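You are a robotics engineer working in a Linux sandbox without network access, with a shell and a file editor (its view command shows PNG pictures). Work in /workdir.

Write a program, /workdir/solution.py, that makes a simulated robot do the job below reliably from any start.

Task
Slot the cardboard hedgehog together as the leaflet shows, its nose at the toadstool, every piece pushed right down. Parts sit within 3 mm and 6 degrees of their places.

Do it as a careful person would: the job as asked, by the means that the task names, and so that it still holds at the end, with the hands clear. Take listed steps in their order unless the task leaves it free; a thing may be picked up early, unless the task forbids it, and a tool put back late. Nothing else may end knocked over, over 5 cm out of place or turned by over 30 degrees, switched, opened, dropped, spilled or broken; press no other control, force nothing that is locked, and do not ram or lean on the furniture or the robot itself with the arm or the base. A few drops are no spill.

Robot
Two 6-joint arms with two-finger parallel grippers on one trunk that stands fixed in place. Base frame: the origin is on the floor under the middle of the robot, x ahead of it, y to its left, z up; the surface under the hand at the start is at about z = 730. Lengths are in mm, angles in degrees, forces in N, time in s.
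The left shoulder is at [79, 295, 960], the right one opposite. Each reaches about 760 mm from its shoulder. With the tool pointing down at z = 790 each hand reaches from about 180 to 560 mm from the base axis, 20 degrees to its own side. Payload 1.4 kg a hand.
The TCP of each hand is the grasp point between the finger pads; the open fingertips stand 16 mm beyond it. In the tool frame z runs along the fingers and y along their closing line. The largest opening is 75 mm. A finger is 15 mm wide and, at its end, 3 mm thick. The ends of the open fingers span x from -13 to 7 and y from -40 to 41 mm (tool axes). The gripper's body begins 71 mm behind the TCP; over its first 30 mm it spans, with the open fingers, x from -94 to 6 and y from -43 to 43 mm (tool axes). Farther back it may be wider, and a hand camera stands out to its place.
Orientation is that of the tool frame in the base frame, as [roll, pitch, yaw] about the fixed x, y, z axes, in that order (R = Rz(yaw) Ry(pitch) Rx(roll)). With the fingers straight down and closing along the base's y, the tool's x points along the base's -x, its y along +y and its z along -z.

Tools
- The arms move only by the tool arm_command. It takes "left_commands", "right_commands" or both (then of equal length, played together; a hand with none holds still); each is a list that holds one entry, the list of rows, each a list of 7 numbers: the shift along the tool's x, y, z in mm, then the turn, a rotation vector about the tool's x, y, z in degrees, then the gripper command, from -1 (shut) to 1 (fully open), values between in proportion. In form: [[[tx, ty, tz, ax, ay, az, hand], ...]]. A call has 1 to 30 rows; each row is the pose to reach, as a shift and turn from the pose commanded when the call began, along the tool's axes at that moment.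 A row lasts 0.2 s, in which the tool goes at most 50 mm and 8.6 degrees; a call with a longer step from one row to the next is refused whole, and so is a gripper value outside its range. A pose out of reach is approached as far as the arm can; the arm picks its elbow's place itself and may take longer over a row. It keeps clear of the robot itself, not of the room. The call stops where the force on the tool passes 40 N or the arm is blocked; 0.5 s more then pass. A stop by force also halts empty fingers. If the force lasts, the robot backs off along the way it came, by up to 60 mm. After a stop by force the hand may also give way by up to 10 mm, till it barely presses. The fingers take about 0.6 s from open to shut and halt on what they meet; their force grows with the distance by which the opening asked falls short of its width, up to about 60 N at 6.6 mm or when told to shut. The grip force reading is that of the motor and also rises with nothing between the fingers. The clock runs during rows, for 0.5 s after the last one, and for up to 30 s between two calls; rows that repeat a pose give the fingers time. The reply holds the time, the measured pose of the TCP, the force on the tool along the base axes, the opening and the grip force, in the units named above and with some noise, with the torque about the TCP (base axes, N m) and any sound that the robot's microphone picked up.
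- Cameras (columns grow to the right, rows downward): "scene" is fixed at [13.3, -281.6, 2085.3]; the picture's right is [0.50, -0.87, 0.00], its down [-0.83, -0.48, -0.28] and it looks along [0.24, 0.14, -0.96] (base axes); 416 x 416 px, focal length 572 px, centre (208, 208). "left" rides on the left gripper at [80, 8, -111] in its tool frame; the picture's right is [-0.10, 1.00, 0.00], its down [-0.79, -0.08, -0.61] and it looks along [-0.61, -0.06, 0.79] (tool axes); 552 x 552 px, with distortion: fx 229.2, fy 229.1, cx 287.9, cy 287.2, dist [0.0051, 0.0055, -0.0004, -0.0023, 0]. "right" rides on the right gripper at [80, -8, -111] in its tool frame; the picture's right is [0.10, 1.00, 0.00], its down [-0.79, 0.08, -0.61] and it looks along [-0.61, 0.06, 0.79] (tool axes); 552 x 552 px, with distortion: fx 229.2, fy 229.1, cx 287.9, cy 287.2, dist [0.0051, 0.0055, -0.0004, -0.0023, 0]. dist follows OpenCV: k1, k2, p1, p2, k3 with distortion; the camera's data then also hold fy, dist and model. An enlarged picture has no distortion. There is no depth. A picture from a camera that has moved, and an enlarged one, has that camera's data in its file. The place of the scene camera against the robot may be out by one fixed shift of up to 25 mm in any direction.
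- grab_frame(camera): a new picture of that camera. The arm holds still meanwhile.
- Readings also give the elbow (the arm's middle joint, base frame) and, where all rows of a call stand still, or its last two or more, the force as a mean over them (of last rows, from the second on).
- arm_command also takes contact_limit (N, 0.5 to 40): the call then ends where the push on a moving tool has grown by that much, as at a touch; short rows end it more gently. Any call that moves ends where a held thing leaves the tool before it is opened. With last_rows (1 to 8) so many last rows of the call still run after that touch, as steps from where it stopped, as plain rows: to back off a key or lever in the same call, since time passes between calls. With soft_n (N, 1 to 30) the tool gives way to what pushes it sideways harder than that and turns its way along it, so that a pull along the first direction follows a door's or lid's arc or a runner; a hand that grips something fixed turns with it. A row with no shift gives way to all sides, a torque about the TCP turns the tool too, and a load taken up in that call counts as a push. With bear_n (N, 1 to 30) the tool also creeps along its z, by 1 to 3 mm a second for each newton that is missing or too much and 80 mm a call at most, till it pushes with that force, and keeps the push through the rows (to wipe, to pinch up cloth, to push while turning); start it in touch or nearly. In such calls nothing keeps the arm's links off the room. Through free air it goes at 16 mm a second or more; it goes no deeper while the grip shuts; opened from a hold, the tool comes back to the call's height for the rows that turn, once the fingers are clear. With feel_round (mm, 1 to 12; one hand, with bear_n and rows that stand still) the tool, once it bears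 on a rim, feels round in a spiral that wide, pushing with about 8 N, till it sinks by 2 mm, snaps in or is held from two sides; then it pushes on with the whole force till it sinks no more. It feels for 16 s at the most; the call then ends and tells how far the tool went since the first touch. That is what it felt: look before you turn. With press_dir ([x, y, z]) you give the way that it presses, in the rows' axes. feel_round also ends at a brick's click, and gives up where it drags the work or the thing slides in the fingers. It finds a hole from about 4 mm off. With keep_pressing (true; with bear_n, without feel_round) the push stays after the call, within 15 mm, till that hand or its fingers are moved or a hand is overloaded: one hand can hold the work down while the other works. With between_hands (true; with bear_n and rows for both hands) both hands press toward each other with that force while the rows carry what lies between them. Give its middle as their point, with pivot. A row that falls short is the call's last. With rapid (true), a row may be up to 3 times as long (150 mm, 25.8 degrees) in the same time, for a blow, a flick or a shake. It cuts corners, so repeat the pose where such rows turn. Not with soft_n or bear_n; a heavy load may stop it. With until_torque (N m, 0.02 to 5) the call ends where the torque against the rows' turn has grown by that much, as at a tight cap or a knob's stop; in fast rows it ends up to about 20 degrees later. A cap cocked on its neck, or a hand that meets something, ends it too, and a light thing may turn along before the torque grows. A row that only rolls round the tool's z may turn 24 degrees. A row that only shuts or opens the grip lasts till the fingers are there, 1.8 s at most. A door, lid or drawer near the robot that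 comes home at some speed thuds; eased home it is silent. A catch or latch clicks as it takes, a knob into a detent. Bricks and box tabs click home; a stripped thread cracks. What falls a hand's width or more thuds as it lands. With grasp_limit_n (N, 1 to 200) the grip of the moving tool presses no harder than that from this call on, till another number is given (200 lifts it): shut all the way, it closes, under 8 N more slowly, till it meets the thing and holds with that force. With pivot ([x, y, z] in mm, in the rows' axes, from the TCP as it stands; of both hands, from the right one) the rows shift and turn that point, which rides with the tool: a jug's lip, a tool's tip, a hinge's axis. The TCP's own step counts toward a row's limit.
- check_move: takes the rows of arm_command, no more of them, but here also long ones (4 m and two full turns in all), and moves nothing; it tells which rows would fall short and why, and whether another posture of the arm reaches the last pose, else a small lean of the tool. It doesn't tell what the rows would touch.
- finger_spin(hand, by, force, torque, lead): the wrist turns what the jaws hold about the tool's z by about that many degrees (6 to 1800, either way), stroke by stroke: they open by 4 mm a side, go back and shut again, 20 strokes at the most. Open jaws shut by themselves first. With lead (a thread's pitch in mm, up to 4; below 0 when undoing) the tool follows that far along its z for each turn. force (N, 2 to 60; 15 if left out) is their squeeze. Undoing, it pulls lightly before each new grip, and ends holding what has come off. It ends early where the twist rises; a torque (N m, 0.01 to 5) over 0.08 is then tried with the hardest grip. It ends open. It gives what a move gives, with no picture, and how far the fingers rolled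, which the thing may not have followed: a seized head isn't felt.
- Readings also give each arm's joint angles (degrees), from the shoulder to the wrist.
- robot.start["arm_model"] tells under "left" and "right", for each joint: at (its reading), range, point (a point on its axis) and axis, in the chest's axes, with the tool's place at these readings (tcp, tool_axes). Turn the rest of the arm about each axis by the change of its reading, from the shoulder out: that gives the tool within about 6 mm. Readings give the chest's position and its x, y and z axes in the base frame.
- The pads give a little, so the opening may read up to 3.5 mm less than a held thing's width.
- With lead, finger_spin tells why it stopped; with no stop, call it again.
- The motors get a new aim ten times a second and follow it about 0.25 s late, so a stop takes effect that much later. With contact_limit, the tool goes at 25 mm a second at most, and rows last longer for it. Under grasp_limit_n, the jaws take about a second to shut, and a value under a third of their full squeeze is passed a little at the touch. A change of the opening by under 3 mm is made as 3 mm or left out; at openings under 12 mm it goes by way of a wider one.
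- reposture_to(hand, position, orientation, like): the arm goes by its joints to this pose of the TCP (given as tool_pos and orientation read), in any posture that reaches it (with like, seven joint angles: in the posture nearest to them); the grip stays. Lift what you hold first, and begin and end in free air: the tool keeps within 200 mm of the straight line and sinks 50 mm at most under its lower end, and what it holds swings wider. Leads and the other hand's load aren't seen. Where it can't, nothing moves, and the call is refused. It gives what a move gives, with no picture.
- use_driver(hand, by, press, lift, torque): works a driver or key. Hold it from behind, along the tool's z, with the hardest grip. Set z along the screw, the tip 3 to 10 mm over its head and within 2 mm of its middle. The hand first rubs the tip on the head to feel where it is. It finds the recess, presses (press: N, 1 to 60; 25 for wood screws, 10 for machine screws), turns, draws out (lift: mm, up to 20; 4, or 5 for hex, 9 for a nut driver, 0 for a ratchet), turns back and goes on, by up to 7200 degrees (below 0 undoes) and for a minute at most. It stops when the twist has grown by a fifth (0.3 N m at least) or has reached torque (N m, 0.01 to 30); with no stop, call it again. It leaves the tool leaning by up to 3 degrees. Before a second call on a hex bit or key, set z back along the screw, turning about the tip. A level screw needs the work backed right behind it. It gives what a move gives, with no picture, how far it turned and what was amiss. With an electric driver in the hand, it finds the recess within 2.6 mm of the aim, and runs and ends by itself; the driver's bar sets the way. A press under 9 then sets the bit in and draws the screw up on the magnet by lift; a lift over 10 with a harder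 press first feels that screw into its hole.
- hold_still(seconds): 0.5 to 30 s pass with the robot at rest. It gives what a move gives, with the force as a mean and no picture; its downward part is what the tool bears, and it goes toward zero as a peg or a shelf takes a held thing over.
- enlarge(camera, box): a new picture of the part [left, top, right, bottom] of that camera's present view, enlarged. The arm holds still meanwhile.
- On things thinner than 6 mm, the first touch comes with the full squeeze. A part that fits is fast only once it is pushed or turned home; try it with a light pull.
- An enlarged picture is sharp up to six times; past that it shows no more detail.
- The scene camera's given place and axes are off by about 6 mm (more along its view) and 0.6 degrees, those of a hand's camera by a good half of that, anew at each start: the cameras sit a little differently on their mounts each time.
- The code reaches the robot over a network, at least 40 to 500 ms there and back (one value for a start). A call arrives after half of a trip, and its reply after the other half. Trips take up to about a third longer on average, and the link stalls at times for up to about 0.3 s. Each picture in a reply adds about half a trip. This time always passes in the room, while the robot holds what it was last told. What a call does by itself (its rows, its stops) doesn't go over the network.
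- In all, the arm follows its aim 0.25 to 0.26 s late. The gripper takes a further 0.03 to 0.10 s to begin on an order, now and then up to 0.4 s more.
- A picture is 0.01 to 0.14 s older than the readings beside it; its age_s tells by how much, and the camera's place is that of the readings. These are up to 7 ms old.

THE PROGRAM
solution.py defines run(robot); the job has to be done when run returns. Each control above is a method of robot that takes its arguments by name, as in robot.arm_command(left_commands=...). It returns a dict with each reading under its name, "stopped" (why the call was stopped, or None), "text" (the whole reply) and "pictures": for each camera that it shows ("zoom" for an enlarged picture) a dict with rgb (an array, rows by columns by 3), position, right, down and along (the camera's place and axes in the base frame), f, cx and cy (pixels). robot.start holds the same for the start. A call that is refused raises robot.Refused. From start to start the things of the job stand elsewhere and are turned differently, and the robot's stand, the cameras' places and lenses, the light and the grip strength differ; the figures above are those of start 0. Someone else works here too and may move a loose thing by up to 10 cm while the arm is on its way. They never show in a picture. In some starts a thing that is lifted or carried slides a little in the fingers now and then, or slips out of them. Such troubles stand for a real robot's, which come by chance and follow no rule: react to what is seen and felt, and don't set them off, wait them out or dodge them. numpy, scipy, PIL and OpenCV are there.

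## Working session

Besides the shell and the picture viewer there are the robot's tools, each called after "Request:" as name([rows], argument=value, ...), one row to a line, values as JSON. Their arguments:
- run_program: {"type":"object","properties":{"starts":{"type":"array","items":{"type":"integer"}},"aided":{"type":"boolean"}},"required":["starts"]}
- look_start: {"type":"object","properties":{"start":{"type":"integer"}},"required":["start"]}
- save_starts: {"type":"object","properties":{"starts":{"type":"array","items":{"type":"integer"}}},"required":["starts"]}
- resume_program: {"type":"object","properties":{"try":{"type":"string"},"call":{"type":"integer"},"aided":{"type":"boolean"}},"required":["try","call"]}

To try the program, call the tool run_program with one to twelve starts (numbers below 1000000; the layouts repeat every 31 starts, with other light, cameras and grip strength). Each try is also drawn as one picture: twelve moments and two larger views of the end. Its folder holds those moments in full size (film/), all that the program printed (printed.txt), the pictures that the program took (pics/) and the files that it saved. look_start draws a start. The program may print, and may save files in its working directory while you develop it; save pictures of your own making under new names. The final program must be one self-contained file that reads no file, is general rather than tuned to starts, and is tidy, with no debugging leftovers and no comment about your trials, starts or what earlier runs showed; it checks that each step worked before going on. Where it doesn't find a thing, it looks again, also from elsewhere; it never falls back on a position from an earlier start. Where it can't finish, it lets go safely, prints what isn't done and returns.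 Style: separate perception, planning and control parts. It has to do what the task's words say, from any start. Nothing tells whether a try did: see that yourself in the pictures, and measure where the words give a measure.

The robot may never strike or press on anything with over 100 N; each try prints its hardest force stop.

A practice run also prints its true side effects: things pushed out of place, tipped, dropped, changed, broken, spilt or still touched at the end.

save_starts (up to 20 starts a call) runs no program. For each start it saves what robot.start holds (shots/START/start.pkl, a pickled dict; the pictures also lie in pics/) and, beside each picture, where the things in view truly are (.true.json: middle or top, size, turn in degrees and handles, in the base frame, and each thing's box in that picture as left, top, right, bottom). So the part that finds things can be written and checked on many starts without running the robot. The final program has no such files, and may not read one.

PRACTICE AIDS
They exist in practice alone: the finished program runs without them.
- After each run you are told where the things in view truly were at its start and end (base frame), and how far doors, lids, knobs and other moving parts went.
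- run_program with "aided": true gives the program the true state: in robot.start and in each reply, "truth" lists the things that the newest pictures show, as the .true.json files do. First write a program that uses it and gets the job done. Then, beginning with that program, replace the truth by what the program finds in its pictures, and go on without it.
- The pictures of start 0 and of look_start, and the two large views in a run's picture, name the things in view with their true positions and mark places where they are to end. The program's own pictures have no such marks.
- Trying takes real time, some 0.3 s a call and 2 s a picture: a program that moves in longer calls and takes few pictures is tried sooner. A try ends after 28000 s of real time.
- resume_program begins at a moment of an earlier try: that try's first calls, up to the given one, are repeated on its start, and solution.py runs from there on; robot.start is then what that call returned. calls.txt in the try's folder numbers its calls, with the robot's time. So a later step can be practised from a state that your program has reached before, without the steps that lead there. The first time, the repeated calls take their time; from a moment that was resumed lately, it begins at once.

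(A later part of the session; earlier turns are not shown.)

```bash
cd /workdir; for d in runs/039_* runs/035_*; do echo "== $d"; awk '/===== nose/{f=1} /===== ears/{f=0} f' $d/log.txt | grep -E "glided|steered|SITS|measure|RETRY" | cut -c1-150 | tail -9; done | head -230
```

```text
== runs/039_start230892
  glided [0. 0. 9.] [ 0.2  0.5  9.4  0.2 -0.1  0.2] [1.6, 2.6, -0.6]
  glided [0. 0. 2.] [-1.5 -0.8  5.3 -0.4  0.4 -0.2] [-0.1, 0.2, 1.6]
  steered [ 2.6  0.1 -1.3  0.2 -0.4  0.3] [-0.2, 0.1, 0.4]
measure nose [-0.1 -0.2  4.1 -0.4  0.3 -0. ] [0.07 0.01] [([-0.2, 1.0, 8.5], [0.07, 0.03])]
SITS nose [ 0.1  0.2  4.1  0.4 -0.3 -0. ] [0.07 0.01]
measure nose [0. 0. 0. 0. 0. 0.] [0.] [([0.0, 2.0, 0.0], [0.0]), ([0.0, -2.0, 0.0], [0.0])]
measure nose [-0.5  0.2 -0.  -1.   0.  -0.4] [0.2] [([0.0, 2.0, 0.0], [0.0]), ([0.0, -2.0, -0.0], [0.0])]
measure nose [-0.5  0.1 -0.  -1.1  0.  -0.6] [0.2] [([0.0, 2.0, -0.0], [0.0]), ([0.0, -2.0, 0.0], [0.0])]
measure nose [0. 0. 0. 0. 0. 0.] [0.] [([0.0, 2.0, 0.0], [0.0]), ([0.0, -2.0, -0.0], [0.0])]
== runs/039_start237978
measure nose [ 0.1 -0.2  0.2 -0.   0.  -0.3] [0.87] []
measure nose [-0.1 -0.1 -0.1  0.   0.2  0.1] [0.8  0.67] []
  glided [ 0.  0. 23.] [-0.2 -0.5 23.3 -0.3 -0.   0.2] [0.3, 0.5, 0.1]
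  glided [ 0.  0. 16.] [-0.6  0.1 16.9  0.  -0.  -0.2] [-0.7, -0.9, -0.7]
  glided [0. 0. 9.] [-0.5 -0.6  9.6 -0.   0.2  0.3] [0.0, 0.7, 0.6]
  glided [0. 0. 2.] [-0.1 -0.1  2.  -0.2  0.1 -0.1] [-1.5, -3.9, 0.1]
measure nose [-0.4 -0.4 -0.1  0.1 -0.1 -0.2] [0.77 0.6 ] []
SITS nose [ 0.4  0.4 -0.1 -0.1  0.1 -0.2] [0.77 0.6 ]
== runs/039_start410905
measure nose [-0.8  0.  -0.1  0.2 -0.   0.2] [0.88 0.58] []
  glided [ 0.  0. 23.] [-0.8 -0.3 23.7  0.   0.2  0.3] [-1.0, 0.6, 0.2]
  glided [ 0.  0. 23.] [-0.7  2.  22.8  0.2 -0.  -0.3] [3.4, 4.0, -0.2]
  glided [ 0.  0. 23.] [ 1.1 -0.6 21.2 -0.  -0.1  0.3] [0.4, 1.8, -0.7]
  glided [ 0.  0. 16.] [-0.1 -0.5 16.2 -0.1 -0.1  0.1] [0.4, -0.9, 0.3]
  glided [0. 0. 9.] [-1.5 -0.8 10.5 -0.2  0.  -0. ] [0.7, -0.1, -0.7]
  glided [0. 0. 2.] [-0.2 -0.8  4.2 -0.4  0.1  0. ] [-0.5, -0.2, 0.5]
measure nose [-0.2 -1.6 -0.1  0.1 -0.1  0.1] [0.85 0.72] []
SITS nose [ 0.2  1.6 -0.1 -0.1  0.1  0.1] [0.85 0.72]
== runs/039_start485028
measure nose [-0.9 -0.1 -0.   0.1  0.2  0.1] [0.82 0.7 ] []
  glided [ 0.  0. 23.] [ 0.4  0.3 21.6 -0.1  0.1  0.1] [0.7, 1.4, 0.1]
  glided [ 0.  0. 23.] [-0.5  0.  23.8 -0.2  0.1 -0.2] [-0.5, -0.2, 0.0]
  glided [ 0.  0. 16.] [-0.3 -0.1 19.1 -0.1  0.4 -0.2] [-0.4, 0.4, 0.7]
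  steered [ 3.5  0.3  9.1  0.3 -0.7  0.5] [-1.1, -0.2, 0.0]
  glided [0. 0. 9.] [-0.1 -0.5  9.4 -0.2  0.3  0.1] [-0.8, 0.9, 0.6]
  glided [0. 0. 2.] [-0.3 -0.4  1.2  0.1  0.2  0.1] [-0.8, -1.8, -0.8]
measure nose [-0.4 -1.  -0.1  0.2 -0.1  0.2] [0.77 0.73] []
SITS nose [ 0.4  1.  -0.1 -0.2  0.1  0.2] [0.77 0.73]
== runs/039_start568405
measure nose [ 0.6 -0.   0.1 -0.1  0.  -0.7] [0.89] []
measure nose [-0.5 -0.  -0.1  0.1  0.   0.1] [0.72 0.71] []
  glided [ 0.  0. 23.] [ 0.1  0.2 24.1 -0.1 -0.1  0. ] [0.5, 0.2, 1.0]
  glided [ 0.  0. 16.] [ 1.2  0.7 16.4 -0.2 -0.2  0. ] [0.6, -0.2, 0.4]
  glided [0. 0. 9.] [ 0.3  0.4  9.8 -0.   0.2  0.2] [-0.7, -0.5, 0.6]
  glided [0. 0. 2.] [-0.2 -0.3  2.   0.1 -0.  -0. ] [-2.3, -1.3, 0.4]
measure nose [-0.6 -0.9 -0.1  0.1 -0.1  0.1] [0.81 0.81] []
SITS nose [ 0.6  0.9 -0.1 -0.1  0.1  0.1] [0.81 0.81]
== runs/039_start61702
  steered [ 3.4  1.2 -0.5  0.3 -0.5 -0.2] [0.9, 0.9, 2.0]
measure nose [ 3.2  0.2 -0.3  0.  -0.   0.1] [0.98] [([1.3, 0.6, -0.1], [0.9]), ([1.5, 0.4, -0.1], [0.9])]
measure nose [0.3 0.2 0.3 0.2 0.  0.1] [0.97 0.75] []
  glided [ 0.  0. 23.] [-0.3  0.5 23.4 -0.   0.1  0. ] [-0.2, 0.4, 0.8]
  glided [ 0.  0. 16.] [ 0.5  0.9 16.3  0.   0.1 -0.1] [0.2, -0.3, 1.4]
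  glided [0. 0. 9.] [-0.   0.2  9.5  0.   0.1 -0.1] [0.2, -0.5, 0.9]
  glided [0. 0. 2.] [-1.  -0.1  3.4  0.   0.2 -0.1] [-0.9, -0.2, 0.9]
measure nose [-0.1 -1.  -0.1 -0.   0.1 -1.2] [0.94 0.76] []
SITS nose [ 0.1  1.  -0.1  0.  -0.1 -1.2] [0.94 0.76]
== runs/039_start639127
measure nose [ 0.3 -0.2  0.2 -0.3 -0.   0.5] [0.99] []
measure nose [-0.2  0.1 -0.3  0.1  0.1  0.2] [0.91 1.  ] []
  glided [ 0.  0. 23.] [ 0.1  0.2 22.8 -0.1  0.   0.1] [0.9, 1.0, -1.9]
  glided [ 0.  0. 16.] [-0.7 -0.  17.6  0.1  0.2 -0.2] [-0.9, 0.6, 0.8]
  glided [0. 0. 9.] [ 0.9 -0.3  9.1 -0.1 -0.2  0.2] [-1.5, -2.6, -0.1]
  glided [0. 0. 2.] [-0.3  0.2  2.8  0.2  0.1  0.1] [-0.4, 0.3, 1.9]
measure nose [-0.3 -0.7 -0.1  0.  -0.1 -0. ] [0.82 0.73] []
SITS nose [ 0.3  0.7 -0.1 -0.   0.1 -0. ] [0.82 0.73]
== runs/039_start647074
measure nose [-0.4 -0.1  0.2 -0.2  0.   0.3] [0.82] []
measure nose [-0.4 -0.   0.   0.2 -0.   0.1] [0.89 0.72] []
  glided [ 0.  0. 23.] [-0.4  0.3 23.8  0.  -0.   0.1] [-0.6, -0.3, 1.2]
  glided [ 0.  0. 16.] [ 0.2  0.3 16.3 -0.1 -0.1 -0. ] [0.6, -0.1, 0.6]
  glided [0. 0. 9.] [ 0.3 -0.1  9.   0.1 -0.   0. ] [1.2, 0.6, 0.9]
  glided [0. 0. 2.] [-1.  -0.1  2.6 -0.3  0.3 -0.2] [-0.3, -0.5, -0.6]
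measure nose [-1.  -0.7 -0.   0.3 -0.1  0.2] [0.81 0.68] []
SITS nose [ 1.   0.7 -0.  -0.3  0.1  0.2] [0.81 0.68]
== runs/039_start724671
measure nose [-0.1 -0.  -0.   0.1  0.2  0.2] [0.8  0.69] []
  glided [ 0.  0. 23.] [-0.9  0.9 23.3 -0.1 -0.1 -0. ] [-0.1, -0.1, 1.3]
  glided [ 0.  0. 23.] [-0.9  1.6 23.   0.2  0.2 -0.1] [0.3, -1.7, -0.5]
  glided [ 0.  0. 23.] [ 0.6 -0.1 22.3 -0.1 -0.1 -0.2] [0.1, -1.5, 0.5]
  glided [ 0.  0. 16.] [-0.4  0.1 16.3  0.2 -0.   0.3] [-0.5, -0.1, 0.7]
  glided [0. 0. 9.] [-1.4 -1.1 10.1 -0.3  0.2 -0. ] [0.4, 0.1, 0.3]
  glided [0. 0. 2.] [-0.4  1.   1.2  0.1  0.1 -0.1] [-2.3, -4.1, 0.4]
measure nose [-0.2 -0.8 -0.1  0.2 -0.1  0.1] [0.79 0.71] []
SITS nose [ 0.2  0.8 -0.1 -0.2  0.1  0.1] [0.79 0.71]
== runs/039_start856626
measure nose [ 3.   0.3 -0.2  0.1 -0.   0.3] [0.87] [([0.6, 0.1, 0.0], [0.77]), ([-0.0, -2.0, 0.0], [0.0])]
measure nose [ 0.   0.   0.2  0.  -0.   0. ] [0.94 0.73] []
  glided [ 0.  0. 23.] [-0.7  1.2 24.7 -0.1  0.3  0.1] [-0.5, -0.7, -0.4]
  glided [ 0.  0. 23.] [-0.3 -0.2 22.8 -0.1  0.2  0.1] [0.7, -0.6, 0.4]
  glided [ 0.  0. 16.] [ 0.2 -0.3 16.2  0.1 -0.1  0.2] [0.2, 0.8, 0.2]
  glided [0. 0. 9.] [-0.3  0.2 10.7 -0.1 -0.1 -0.2] [-1.2, -0.2, -0.3]
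  glided [0. 0. 2.] [ 0.6  0.6  2.4 -0.   0.2 -0.2] [0.4, -0.4, -0.1]
measure nose [ 0.3 -0.7 -0.  -0.  -0.1 -0. ] [0.95 0.78] []
SITS nose [-0.3  0.7 -0.   0.   0.1 -0. ] [0.95 0.78]
== runs/039_start945840
measure nose [ 0.1 -0.2  0.1  0.1  0.  -0.2] [0.89] []
measure nose [0.2 0.1 0.2 0.  0.1 0.1] [0.78 0.62] []
  glided [ 0.  0. 23.] [-0.6 -0.5 24.   0.   0.1  0.2] [-1.0, 0.6, 1.0]
  glided [ 0.  0. 16.] [ 1.4 -0.2 15.1 -0.3 -0.5  0.2] [0.0, -0.3, 0.2]
  glided [0. 0. 9.] [-0.7  0.2  9.5 -0.2  0.  -0.3] [-1.5, -0.4, 0.6]
  glided [0. 0. 2.] [ 0.1 -0.4  2.2 -0.1  0.   0.2] [0.8, -0.2, 1.5]
measure nose [ 0.  -1.1 -0.   0.1  0.   0.2] [0.95 0.79] []
SITS nose [-0.   1.1 -0.  -0.1 -0.   0.2] [0.95 0.79]
== runs/039_start954397
measure nose [ 0.4 -0.1  0.3 -0.2  0.   0.1] [0.96] []
measure nose [-0.2  0.1 -0.3  0.2  0.   0.2] [0.79 1.  ] []
  glided [ 0.  0. 23.] [ 0.6  0.3 24.5 -0.2  0.1  0.1] [0.2, 0.4, 1.0]
  glided [ 0.  0. 16.] [-0.3  0.  16.2 -0.1 -0.   0.1] [-0.1, 0.1, 0.5]
  glided [0. 0. 9.] [-0.1 -1.4 10.1 -0.2 -0.   0.1] [0.4, -1.3, 0.9]
  glided [0. 0. 2.] [-0.3 -0.2  2.9  0.1  0.1 -0.1] [-0.8, -1.1, -0.4]
measure nose [-1.  -0.7 -0.   0.   0.  -0.1] [0.75 0.74] []
SITS nose [ 1.   0.7 -0.  -0.  -0.  -0.1] [0.75 0.74]
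== runs/035_start268853
  glided [ 0.  0. 23.] [-0.9 -0.5 23.1  0.1  0.  -0.1] [-0.5, -0.9, 0.8]
  glided [ 0.  0. 23.] [-0.3 -1.3 22.6  0.   0.2  0.2] [-0.3, -0.9, -0.5]
  glided [ 0.  0. 23.] [-0.6 -0.2 22.7 -0.   0.1  0.3] [1.1, 0.8, 0.4]
  glided [ 0.  0. 23.] [-0.2 -0.1 24.  -0.1 -0.2 -0.2] [-0.3, 0.0, 0.0]
  glided [ 0.  0. 16.] [-0.5  0.4 16.5 -0.3  0.  -0.2] [1.8, 1.5, 0.6]
  glided [0. 0. 9.] [-0.4 -0.2 11.5 -0.1  0.3 -0.1] [-0.1, 0.4, 0.6]
  glided [0. 0. 2.] [ 0.3 -0.7  3.2 -0.1 -0.1  0.3] [-1.3, -1.0, -0.1]
measure nose [ 0.2 -0.9 -0.1  0.2 -0.1  0.3] [0.77 0.65] []
SITS nose [-0.2  0.9 -0.1 -0.2  0.1  0.3] [0.77 0.65]
== runs/035_start376951
measure nose [ 0.2  0.1  0.1 -0.   0.   0.1] [0.9] [([-0.2, -3.1, 0.0], [0.32])]
measure nose [-0.8 -0.1  0.5  0.1  0.1  0.1] [0.83 0.67] []
  glided [ 0.  0. 23.] [-0.1 -0.9 24.   0.1  0.  -0.1] [0.3, 1.2, 0.4]
  glided [ 0.  0. 23.] [-0.2 -0.3 23.3  0.2  0.  -0. ] [0.3, 0.4, 0.1]
  glided [ 0.  0. 16.] [ 0.8 -0.5 16.3 -0.2  0.1  0.2] [0.4, 0.5, 0.1]
  glided [0. 0. 9.] [ 0.7  0.1 10.6 -0.2  0.1 -0.1] [-0.3, -0.6, 1.4]
  glided [0. 0. 2.] [ 0.4  0.1  2.3 -0.1  0.  -0. ] [0.1, -0.3, 1.4]
measure nose [-0.  -0.4 -0.1  0.3 -0.2 -0.2] [0.77 0.71] []
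SITS nose [ 0.   0.4 -0.1 -0.3  0.2 -0.2] [0.77 0.71]
== runs/035_start408
  glided [ 0.  0. 23.] [-0.1  1.8 20.6  0.2  0.1 -0. ] [0.1, -0.2, 0.4]
  glided [ 0.  0. 23.] [ 0.4 -1.3 24.7 -0.2 -0.1  0.1] [1.3, 1.8, 0.2]
  glided [ 0.  0. 23.] [-1.   1.  23.   0.1  0.2 -0.2] [1.7, 0.2, 1.1]
  glided [ 0.  0. 23.] [-0.8 -0.7 23.4 -0.2 -0.1  0. ] [0.7, 0.5, 0.2]
  glided [ 0.  0. 16.] [-0.3 -0.1 17.6 -0.2 -0.1 -0. ] [-0.2, -1.5, 0.1]
  glided [0. 0. 9.] [ 0.3 -0.   9.4  0.1 -0.2  0. ] [0.7, -0.2, 0.7]
  glided [0. 0. 2.] [-0.1 -0.3  2.9 -0.  -0.2 -0. ] [0.9, 0.0, -0.1]
measure nose [-0.5 -0.4 -0.2  0.2 -0.1 -0.2] [0.79 0.74] []
SITS nose [ 0.5  0.4 -0.2 -0.2  0.1 -0.2] [0.79 0.74]
== runs/035_start500028
measure nose [-0.9 -0.1  0.1 -0.3 -0.   0. ] [0.82] []
measure nose [-0.   0.  -0.1  0.1 -0.   0.2] [0.77 0.57] []
  glided [ 0.  0. 23.] [ 0.6 -0.5 23.  -0.  -0.1  0.1] [0.3, 1.0, 0.7]
  glided [ 0.  0. 16.] [ 0.2  0.6 16.9  0.1  0.1 -0.1] [-0.2, 0.0, 0.4]
  glided [0. 0. 9.] [-0.   0.1 10.   0.1  0.  -0. ] [0.3, -0.5, 1.6]
  glided [0. 0. 2.] [-0.3 -0.2  2.4  0.1  0.  -0.1] [-0.3, -0.1, 1.1]
measure nose [-1.  -0.9 -0.1  0.2 -0.1 -0.3] [0.75 0.71] []
SITS nose [ 1.   0.9 -0.1 -0.2  0.1 -0.3] [0.75 0.71]
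== runs/035_start500030
measure nose [ 0.3 -0.1  0.2 -0.2  0.  -0.4] [0.83] []
measure nose [-0.1  0.  -0.1  0.2  0.1  0.2] [0.74 0.57] []
  glided [ 0.  0. 23.] [-0.1  0.6 23.8  0.   0.2 -0. ] [1.4, 3.2, 1.1]
  glided [ 0.  0. 16.] [ 1.  -0.4 14.7  0.1 -0.2  0. ] [-0.2, -1.4, 0.3]
  glided [0. 0. 9.] [-1.  -0.7 10.4  0.   0.2  0. ] [0.3, -0.6, 1.1]
  glided [0. 0. 2.] [ 0.  -0.7  1.3 -0.3  0.   0.1] [-1.3, 0.3, 1.1]
measure nose [-0.3 -0.8 -0.1  0.2 -0.1  0.4] [0.84 0.69] []
SITS nose [ 0.3  0.8 -0.1 -0.2  0.1  0.4] [0.84 0.69]
== runs/035_start500031
measure nose [-0.2  0.1  0.2 -0.   0.   0. ] [0.87] [([-0.6, -3.0, 0.1], [0.36])]
measure nose [ 0.  -0.1 -0.2 -0.1 -0.2  0. ] [0.79 0.7 ] []
  glided [ 0.  0. 23.] [-0.4 -0.5 24.2 -0.  -0.   0. ] [-0.4, -0.2, -0.1]
  glided [ 0.  0. 16.] [ 0.6  0.5 16.3  0.2 -0.1  0.1] [-2.0, -2.3, 0.7]
  glided [0. 0. 9.] [-0.7 -1.  10.3 -0.2 -0.  -0.2] [0.1, -0.8, 0.9]
  glided [0. 0. 2.] [-0.8 -0.6  2.9  0.   0.4  0.1] [-0.1, 0.3, -0.2]
measure nose [-0.8 -0.7 -0.2  0.2 -0.1 -0.1] [0.77 0.76] []
SITS nose [ 0.8  0.7 -0.2 -0.2  0.1 -0.1] [0.77 0.76]
== runs/035_start500046
measure nose [ 0.1 -0.1  0.1  0.   0.1  0.1] [0.84 0.76] []
  glided [ 0.  0. 23.] [ 0.1 -1.3 24.3 -0.4  0.2  0.1] [0.1, 0.6, 0.9]
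  glided [ 0.  0. 23.] [ 0.3  0.9 22.7  0.1  0.1 -0.2] [-4.0, -3.2, 0.1]
  glided [ 0.  0. 23.] [ 1.6 -1.  21.9 -0.2 -0.3  0.2] [-2.3, -3.2, 0.6]
  glided [ 0.  0. 16.] [-1.   1.5 16.1  0.4 -0.1 -0.2] [-0.3, -0.3, 0.8]
  glided [0. 0. 9.] [ 0.2 -0.6  9.9 -0.2 -0.1 -0.2] [0.4, 0.5, 1.4]
  glided [0. 0. 2.] [-0.   0.3  2.6  0.1 -0.   0. ] [0.0, -0.3, 0.7]
measure nose [ 0.9 -1.5 -0.1  0.3 -0.2 -0. ] [0.85 0.7 ] []
SITS nose [-0.9  1.5 -0.1 -0.3  0.2 -0. ] [0.85 0.7 ]
== runs/035_start654159
  glided [ 0.  0. 23.] [-2.1 -0.4 25.6 -0.2  0.3 -0.3] [2.5, 3.9, -0.2]
  glided [ 0.  0. 23.] [ 1.6  0.  21.9  0.3 -0.2  0.2] [-1.2, -1.3, -0.6]
  glided [ 0.  0. 23.] [ 1.5  0.3 21.6 -0.  -0.1  0.3] [0.5, 1.3, 0.0]
  glided [ 0.  0. 23.] [ 0.1 -0.1 23.9  0.   0.1  0.1] [-1.0, -1.7, 0.2]
  glided [ 0.  0. 16.] [-0.  -1.5 17.9 -0.2  0.2  0. ] [0.4, 1.1, 0.4]
  glided [0. 0. 9.] [-0.2 -0.3  9.  -0.1  0.1 -0.1] [0.1, -0.6, 1.0]
  glided [0. 0. 2.] [-0.5 -0.7  3.5 -0.1  0.1 -0.1] [-0.1, 0.2, 0.9]
measure nose [-0.7 -1.  -0.1  0.1 -0.1  0.6] [0.77 0.7 ] []
SITS nose [ 0.7  1.  -0.1 -0.1  0.1  0.6] [0.77 0.7 ]
== runs/035_start724985
  steered [ 2.2  1.2  0.1  0.6 -0.6  0.3] [-0.6, -1.2, 2.6]
measure nose [ 1.  -0.  -0.2  0.1  0.   0.3] [0.98] []
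measure nose [ 0.1  0.1 -0.4  0.1  0.   0. ] [0.77 0.77] []
  glided [ 0.  0. 23.] [ 0.2  0.6 23.5  0.1 -0.1 -0.3] [0.0, -0.8, 0.3]
  glided [ 0.  0. 16.] [ 0.5  0.1 16.3 -0.1 -0.2  0.2] [-0.2, 0.0, 0.1]
  glided [0. 0. 9.] [ 0.5  0.2  9.2 -0.1  0.2 -0.3] [0.1, 0.1, 1.8]
  glided [0. 0. 2.] [-0.4  0.1  2.7  0.2 -0.1  0.1] [0.8, 0.7, 0.4]
measure nose [-0.1 -1.  -0.3  0.  -0.2  0.2] [0.9  0.57] []
SITS nose [ 0.1  1.  -0.3 -0.   0.2  0.2] [0.9  0.57]
== runs/035_start778820
measure nose [-0.2 -0.1 -0.5 -0.  -0.3  0.1] [0.76 0.69] []
  glided [ 0.  0. 23.] [-0.3  0.8 24.5  0.3 -0.3 -0.2] [0.4, -0.6, -0.1]
  glided [ 0.  0. 23.] [ 0.3  0.4 22.   0.4 -0.1  0.2] [0.7, 0.9, -0.2]
  glided [ 0.  0. 16.] [ 0.5 -0.2 16.2 -0.3 -0.1 -0.1] [0.2, 0.5, -0.5]
  glided [0. 0. 9.] [-1.1 -0.4 12.9 -0.3  0.2 -0.2] [0.0, -0.3, 0.9]
  steered [ 2.2  1.6  4.4  0.6 -0.7  0.3] [-2.0, -4.1, -0.1]
  glided [0. 0. 2.] [-1.2 -1.   4.3 -0.1  0.2  0.2] [1.4, 0.2, 0.5]
measure nose [-0.6 -0.7 -0.1  0.2 -0.1 -0.4] [0.78 0.64] []
SITS nose [ 0.6  0.7 -0.1 -0.2  0.1 -0.4] [0.78 0.64]
== runs/035_start883388
  steered [ 4.1  1.2 -0.7  0.3 -0.7  0.1] [-1.1, -1.5, 2.5]
measure nose [ 1.4  0.7 -0.1  0.6 -0.   0.1] [0.9] []
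measure nose [ 2.7  0.1 -0.1 -0.  -0.1  0.1] [0.97 0.67] []
  glided [ 0.  0. 23.] [-0.3 -0.1 24.1  0.   0.2 -0. ] [0.1, 0.9, 0.9]
  glided [ 0.  0. 16.] [-0.7 -0.  16.   0.1  0.3  0. ] [-0.2, -1.2, 0.4]
  glided [0. 0. 9.] [ 1.  -0.1  8.8  0.  -0.   0. ] [-1.6, 0.7, 0.3]
  glided [0. 0. 2.] [-0.8 -0.   3.8  0.1  0.2 -0.1] [0.5, -0.2, 0.0]
measure nose [ 0.5 -1.1 -0.2 -0.   0.   0.2] [0.91 0.89] []
SITS nose [-0.5  1.1 -0.2  0.  -0.   0.2] [0.91 0.89]
== runs/035_start989230
  glided [ 0.  0. 23.] [ 0.5  1.1 22.8  0.2 -0.1 -0.1] [-0.3, -0.9, 0.4]
  glided [ 0.  0. 23.] [-0.  -0.8 23.2 -0.2 -0.   0.3] [1.3, 1.2, 1.0]
  glided [ 0.  0. 23.] [ 1.2 -0.2 21.8  0.1 -0.  -0.1] [-2.2, -3.5, 0.6]
  glided [ 0.  0. 23.] [ 0.6  0.5 23.   0.1 -0.1 -0.1] [0.1, -0.1, -1.2]
  glided [ 0.  0. 16.] [-0.4 -0.2 17.8 -0.   0.1 -0.2] [-1.1, 0.0, -0.6]
  glided [0. 0. 9.] [ 0.9 -0.5  6.4 -0.   0.2  0.4] [1.2, 1.0, 0.6]
  glided [0. 0. 2.] [-0.2 -1.1  4.4 -0.2  0.3  0.1] [-1.6, -1.3, 1.2]
measure nose [-1.  -1.  -0.1  0.1 -0.2  0.4] [0.79 0.77] []
```

```bash
cd /workdir; cat > dev/sits.py <<'E'
import sys,glob,re,numpy as np,collections
np.set_printoptions(suppress=True,linewidth=170)
D=collections.defaultdict(list)
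for r in sys.argv[1:]:
  for d in sorted(glob.glob(f'runs/{r}_*')):
    k=0
    for l in open(d+'/log.txt'):
        m=re.match(r'SITS (.*?) \[(.*?)\] \[(.*?)\]',l)
        if m:
            sh=np.array(m[3].split(),float)
            if sh.max()>0.25:
                D[(k,m[1])].append(np.array(m[2].split(),float)); k+=1
for k in sorted(D):
    a=np.array(D[k]); print(k,len(a),a.mean(0).round(1),a.std(0).round(1))
E
python3 dev/sits.py 035 039; awk '/===== nose/{f=1} /===== ears/{f=0} f' runs/039_start230892/log.txt | cut -c1-200 | head -70
```

```text
(0, 'leg arch') 24 [-0.1  0.2  0.1 -0.1  0.   0. ] [0.2 0.1 0.1 0.1 0.  0.1]
(1, 'leg arch') 24 [-0.  -0.2  0.1 -0.   0.  -0. ] [0.2 0.1 0.1 0.  0.  0.1]
(2, 'flank') 24 [-0.2 -0.   0.2 -0.  -0.   0. ] [0.3 0.3 0.1 0.1 0.1 0.1]
(3, 'flank') 24 [-0.6 -0.   0.5 -0.   0.5 -0. ] [0.2 0.3 0.2 0.1 0.2 0.1]
(4, 'brown rib') 24 [-0.3  0.1 -0.3 -0.1  0.1  0. ] [0.4 0.6 0.2 0.2 0.1 0.2]
(5, 'brown rib') 24 [-0.4 -0.3 -0.3 -0.1  0.   0.1] [0.3 0.4 0.1 0.1 0.  0.2]
(6, 'red rib') 24 [-0.4  0.  -0.5 -0.2  0.1  0.1] [0.3 0.7 0.2 0.2 0.1 0.1]
(7, 'red rib') 24 [-0.5 -0.3 -0.5 -0.1  0.1  0.1] [0.2 0.2 0.1 0.1 0.  0.1]
(8, 'orange rib') 24 [-0.4  0.4 -0.2  0.   0.  -0. ] [0.4 0.3 0.2 0.1 0.1 0.1]
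(9, 'orange rib') 24 [ 0.2 -0.1 -0.3 -0.   0.   0.2] [0.3 0.3 0.1 0.1 0.1 0.2]
(10, 'yellow rib') 24 [ 0.4  0.   0.2  0.1 -0.1 -0.2] [0.4 0.3 0.3 0.1 0.1 0.2]
(11, 'yellow rib') 24 [ 0.1 -0.1 -0.3 -0.1 -0.   0.1] [0.5 0.3 0.1 0.1 0.1 0.2]
(12, 'nose') 23 [ 0.3  0.9 -0.1 -0.1  0.1  0. ] [0.5 0.3 0.1 0.1 0.1 0.4]
(13, 'ears') 23 [ 0.2 -0.1  0.4 -0.1  0.1  0. ] [0.5 0.3 0.3 0.1 0.2 0.2]
(14, 'toadstool') 23 [-0.2 -0.2  0.1 -0.1  0.  -0.2] [0.2 0.2 0.4 0.2 0.2 0.2]
(15, 'apple') 23 [-0.2  0.1 -0.2 -0.1 -0.1  0.1] [0.3 0.4 0.6 0.2 0.2 0.3]
===== nose right 20.8 [-6.  0. 22.] [-0.71  0.   -0.71]
     J l 13 [  0.6   5.7  96.5  66.4  49.5 -71.2] [-0.4 -0.4  0.2  0.1 -0.3 -0. ] [ 1. -1.  0.]
post left [-29. 270. 256.] [ 0.18 -0.66 -0.73] [  1.   6.  96.  66.  49. -71.]
left look [ 1.9 -0.3 -0.2 -0.3  0.2 -0.1] doubt 5.9 1.5 126 219 0.97 0.59 [10.1  0.5 -0. ]
     J r 15 [ 14.9  12.5 137.7 -15.7 100.4   9.9] [-0.3  0.1  0.3 -0.2  0.  -0.1] [-0. -1.  0.]
right look [-0.3 -0.7  1.4  0.1  0.2 -0.1] doubt 6.8 1.2 42 257 1.0 0.9 [10.1  0.6 -0. ]
measure nose [ 0.5  0.2  0.3 -0.2  0.   0.3] [1.] [([-0.3, -3.9, 0.1], [0.37])]
     J r 5 [ 14.8  20.2 140.5 -26.5 100.1   9.5] [-0.4  0.1  0.2 -0.1 -0.3 -0.1] [-0.  0.  0.]
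right look [-0.1  0.2  0.1  0.1  0.1  0.2] doubt 3.6 1.2 37 242 1.0 0.84 [10.2  0.6 -0. ]
     J r 4 [ 14.6  21.8 140.9 -28.7 100.2   9.7] [-0.3  0.3  0.2 -0.2 -0.1  0.2] [-0.  0.  0.]
     J r 8 [ 14.6  22.  140.9 -29.1 100.1   9.9] [-0.2  0.1  0.2  0.2  0.  -0. ] [ 1. -1.  0.]
right look [ 0.2 -0.5  0.  -0.  -0.  -0.2] doubt 3.1 1.4 36 232 1.0 0.82 [10.2  0.6 -0. ]
took [-1.7  0.5  0.8 -0.3  0.3 -0.3] 4.2 [0.7, -0.7, 0.5]
     J r 9 [ 14.2  14.5 139.5 -20.2  99.8   9.9] [ 0.  -0.3 -0.4  0.6  0.1  0.1] [-3. -1.  0.]
     J r 25 [ 54.6  38.4  84.8  24.6 125.1  43.7] [ 0.2  0.4 -0.   0.1  0.2  0.2] [-0.  1.  2.]
left look [-0.7  0.3  0.4  0.1 -0.1  0. ] doubt 3.0 0.6 125 222 1.0 0.75 [10.   0.4 -0. ]
right look [-0.6 -0.2 -1.6 -0.5  0.   0.1] doubt 5.9 2.2 46 188 1.0 0.9 [10.   0.1 -0. ]
  at [ 0.7 -0.8 34.8  0.4  0.   0.3] [-0.4, 1.0, 1.8]
measure nose [-0.8 -0.  -0.1 -0.  -0.3  0.1] [0.82 0.61] []
     J r 5 [ 54.6  38.9  86.5  22.3 125.1  44.1] [ 0.2  0.2  0.4 -0.5  0.4  0.1] [ 0. -0.  0.]
  glided [ 0.  0. 23.] [ 0.4 -0.1 23.8  0.  -0.2  0. ] [0.0, -0.1, 0.0]
right look [-0.3 -0.1 -0.  -0.   0.   0.1] doubt 3.1 0.4 64 193 1.0 0.89 [10.  -0.1 -0. ]
  at [ 0.8 -0.4 23.8  0.  -0.3  0.1] [0.0, -0.1, 0.0]
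     J r 4 [ 54.7  39.4  87.5  20.6 125.5  44.1] [ 0.   0.3  0.2 -0.3  0.1 -0.1] [-0. -0.  1.]
  glided [ 0.  0. 16.] [ 0.4 -0.3 16.9  0.1  0.1 -0. ] [-0.3, -0.1, 0.7]
     J r 4 [ 54.6  40.1  88.1  19.4 125.2  43.9] [-0.2  0.3  0.2 -0.4 -0.1  0.1] [ 2.  3. -1.]
  glided [0. 0. 9.] [ 0.2  0.5  9.4  0.2 -0.1  0.2] [1.6, 2.6, -0.6]
     J r 4 [ 54.5  40.5  88.7  17.9 125.4  44.2] [-0.1  0.6  0.2 -0.2 -0.1  0.1] [-0.  0.  2.]
  glided [0. 0. 2.] [-1.5 -0.8  5.3 -0.4  0.4 -0.2] [-0.1, 0.2, 1.6]
     J r 15 [ 54.7  41.   89.1  17.8 125.   44. ] [-0.3  0.5 -0.3  0.8 -0.3 -0.1] [-0.  0.  0.]
  steered [ 2.6  0.1 -1.3  0.2 -0.4  0.3] [-0.2, 0.1, 0.4]
right look [ 1.3 -0.6  0.2  0.1  0.1 -0.2] doubt 3.3 1.6 60 199 0.69 0.87 [10.1 -0.1 -0. ]
  at [ 1.5  1.  -1.2  0.1 -0.4  0.1] [-0.2, 0.1, 0.4]
     J r 5 [ 54.7  41.   88.9  18.4 125.1  44.2] [-0.3  0.4 -0.1  0.1 -0.3 -0.2] [-1.  0.  1.]
     J r 8 [ 54.7  37.3  85.   26.3 124.9  43.9] [-0.2 -0.1 -0.5  0.4 -0.1  0.1] [ 1.  1. -1.]
left look [-0.2  0.2 -0.  -0.  -0.   0. ] doubt 3.0 0.2 125 220 1.0 0.76 [ 9.9  0.4 -0. ]
right look [-0.5  0.6 -0.5 -0.1 -0.  -0.1] doubt 3.4 0.5 44 190 0.85 0.88 [10.   0.1 -0. ]
measure nose [-0.1 -0.2  4.1 -0.4  0.3 -0. ] [0.07 0.01] [([-0.2, 1.0, 8.5], [0.07, 0.03])]
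SITS nose [ 0.1  0.2  4.1  0.4 -0.3 -0. ] [0.07 0.01]
     J r 3 [ 54.8  36.6  84.9  25.7 125.3  43.9] [-0.1 -0.2 -0.3 -0.1  0.1 -0. ] [ 0. -0. -1.]
right look [ 0.6 -0.8  0.1 -0.   0.1  0. ] doubt 3.1 0.9 36 190 1.0 0.88 [10.  -0.1 -0. ]
measure nose [0. 0. 0. 0. 0. 0.] [0.] [([0.0, 2.0, 0.0], [0.0]), ([0.0, -2.0, 0.0], [0.0])]
MISHAP the nose isn't seen where it stood
     J l 22 [ -5.   -0.1 104.9  60.   90.1   0.1] [-0.2 -0.2  0.3 -0.3 -0.   0.1] [-0.  0. -0.]
     J r 21 [  5.   -0.1 104.8  60.1  90.2   0.2] [-0.2 -0.1  0.2  0.  -0.3 -0.3] [ 1. -0.  0.]
     J l 18 [48.8 26.2 67.3 78.2 96.7 32.2] [ 0.4  0.6 -0.7  0.4  0.3  0. ] [-1.  1. -1.]
left look [-1.8 -1.7 -2.5  0.4 -0.1 -0. ] doubt 7.9 2.6 109 398 0.97 0.67 [ 9.7  0.2 -0.1]
     J l 8 [ 66.5  10.8  94.9  62.8 117.2  61.7] [ 0.3 -0.4  0.3 -0.2  0.3  0.2] [ 1. -2.  1.]
left look [-0.6  1.2 -0.8 -0.  -0.2 -0.2] doubt 5.1 0.4 114 508 0.85 0.64 [ 9.5  0.2 -0.1]
     J l 8 [41.8 10.3 88.1 72.9 99.3 39.6] [-0.3 -0.  -0.2  0.1 -0.1 -0.2] [-1.  0. -0.]
left look [ 0.3 -1.   1.3 -0.2  0.   0.1] doubt 4.9 2.0 109 498 0.94 0.7 [ 9.5  0.2 -0.1]
     J l 7 [ 27.6  -1.3 101.2  69.8  96.6  25.5] [-0.1 -0.1  0.1 -0.2 -0.  -0. ] [ 1. -1.  0.]
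left look [ 0.3 -0.1  0.8 -0.1  0.   0.1] doubt 4.1 0.8 122 483 1.0 0.63 [ 9.6  0.3 -0.1]
     J l 7 [  9.5  -7.6 107.2  68.9  92.9   7.9] [-0.3 -0.4  0.6 -0.3 -0.3 -0.4] [-0. -0.  1.]
left look [ 0.6  0.7  0.2 -0.2 -0.  -0. ] doubt 4.2 0.7 121 375 1.0 0.73 [ 9.6  0.4 -0.1]
     J l 6 [ -5.2  -0.3 105.3  60.2  89.8  -0.5] [ 0.   0.5 -0.2 -0.5  0.   0.3] [-0. -1. -1.]
     J r 11 [29.8 27.7 72.8 77.4 89.4 44. ] [ 0.2  0.3  0.  -0.1 -0.   0.1] [-1. -1.  0.]
right look [-0.6  1.8  0.4  0.1 -0.7 -0.1] doubt 6.1 3.9 124 679 0.98 0.93 [10.   0.3 -0. ]
     J r 10 [ 59.7 -11.  116.8  56.2 114.8  55.1] [ 0.1 -0.3  0.3 -0.   0.2  0.2] [ 0.  1. -0.]
right look [-0.1 -1.  -0.1 -0.   0.2  0. ] doubt 5.4 1.4 123 539 0.87 0.84 [10.   0.4 -0. ]
     J r 8 [ 27.2  -5.4 104.9  66.5  96.1  25.7] [-0.4  0.5 -0.5  0.2 -0.4 -0.4] [-2.  0. -1.]
right look [ 0.4  0.2  0.7  0.1 -0.1 -0. ] doubt 4.9 1.5 131 500 0.98 0.86 [10.   0.4 -0. ]
     J r 7 [  7.  -11.3 110.1  65.9  91.4   5.5] [-0.1 -0.  -0.1 -0.1 -0.2  0.3] [1. 0. 2.]
right look [ 1.  -0.2  0.3 -0.   0.1 -0.1] doubt 4.3 0.8 131 504 1.0 0.85 [10.   0.4 -0. ]
     J r 7 [-14.3 -10.1 109.4  65.6  86.5 -15. ] [-0.2  0.2 -0.4  0.2 -0.2  0. ] [-1.  1. -1.]
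right look [-0.1  0.  -0.6  0.1 -0.1  0. ] doubt 4.3 0.9 112 357 1.0 0.9 [10.   0.3 -0. ]
     J r 7 [  4.7  -0.  105.3  59.9  89.9   0. ] [ 0.4  0.3 -0.6  0.2  0.2  0.3] [-0. -0. -1.]
survey 10 4 [('apple', [-140, -310, -180]), ('nose', [26, -175, -180]), ('ears', [25, 265, 179]), ('toadstool', [-140, 310, -180])]
===== nose right 20.8 [-6.  0. 22.] [-0.71  0.   -0.71]
     J l 22 [  0.6   5.5  97.   65.7  50.  -70.5] [ 0.3  0.  -0.1  0.1 -0.2 -0.2] [ 1. -0. -1.]
```

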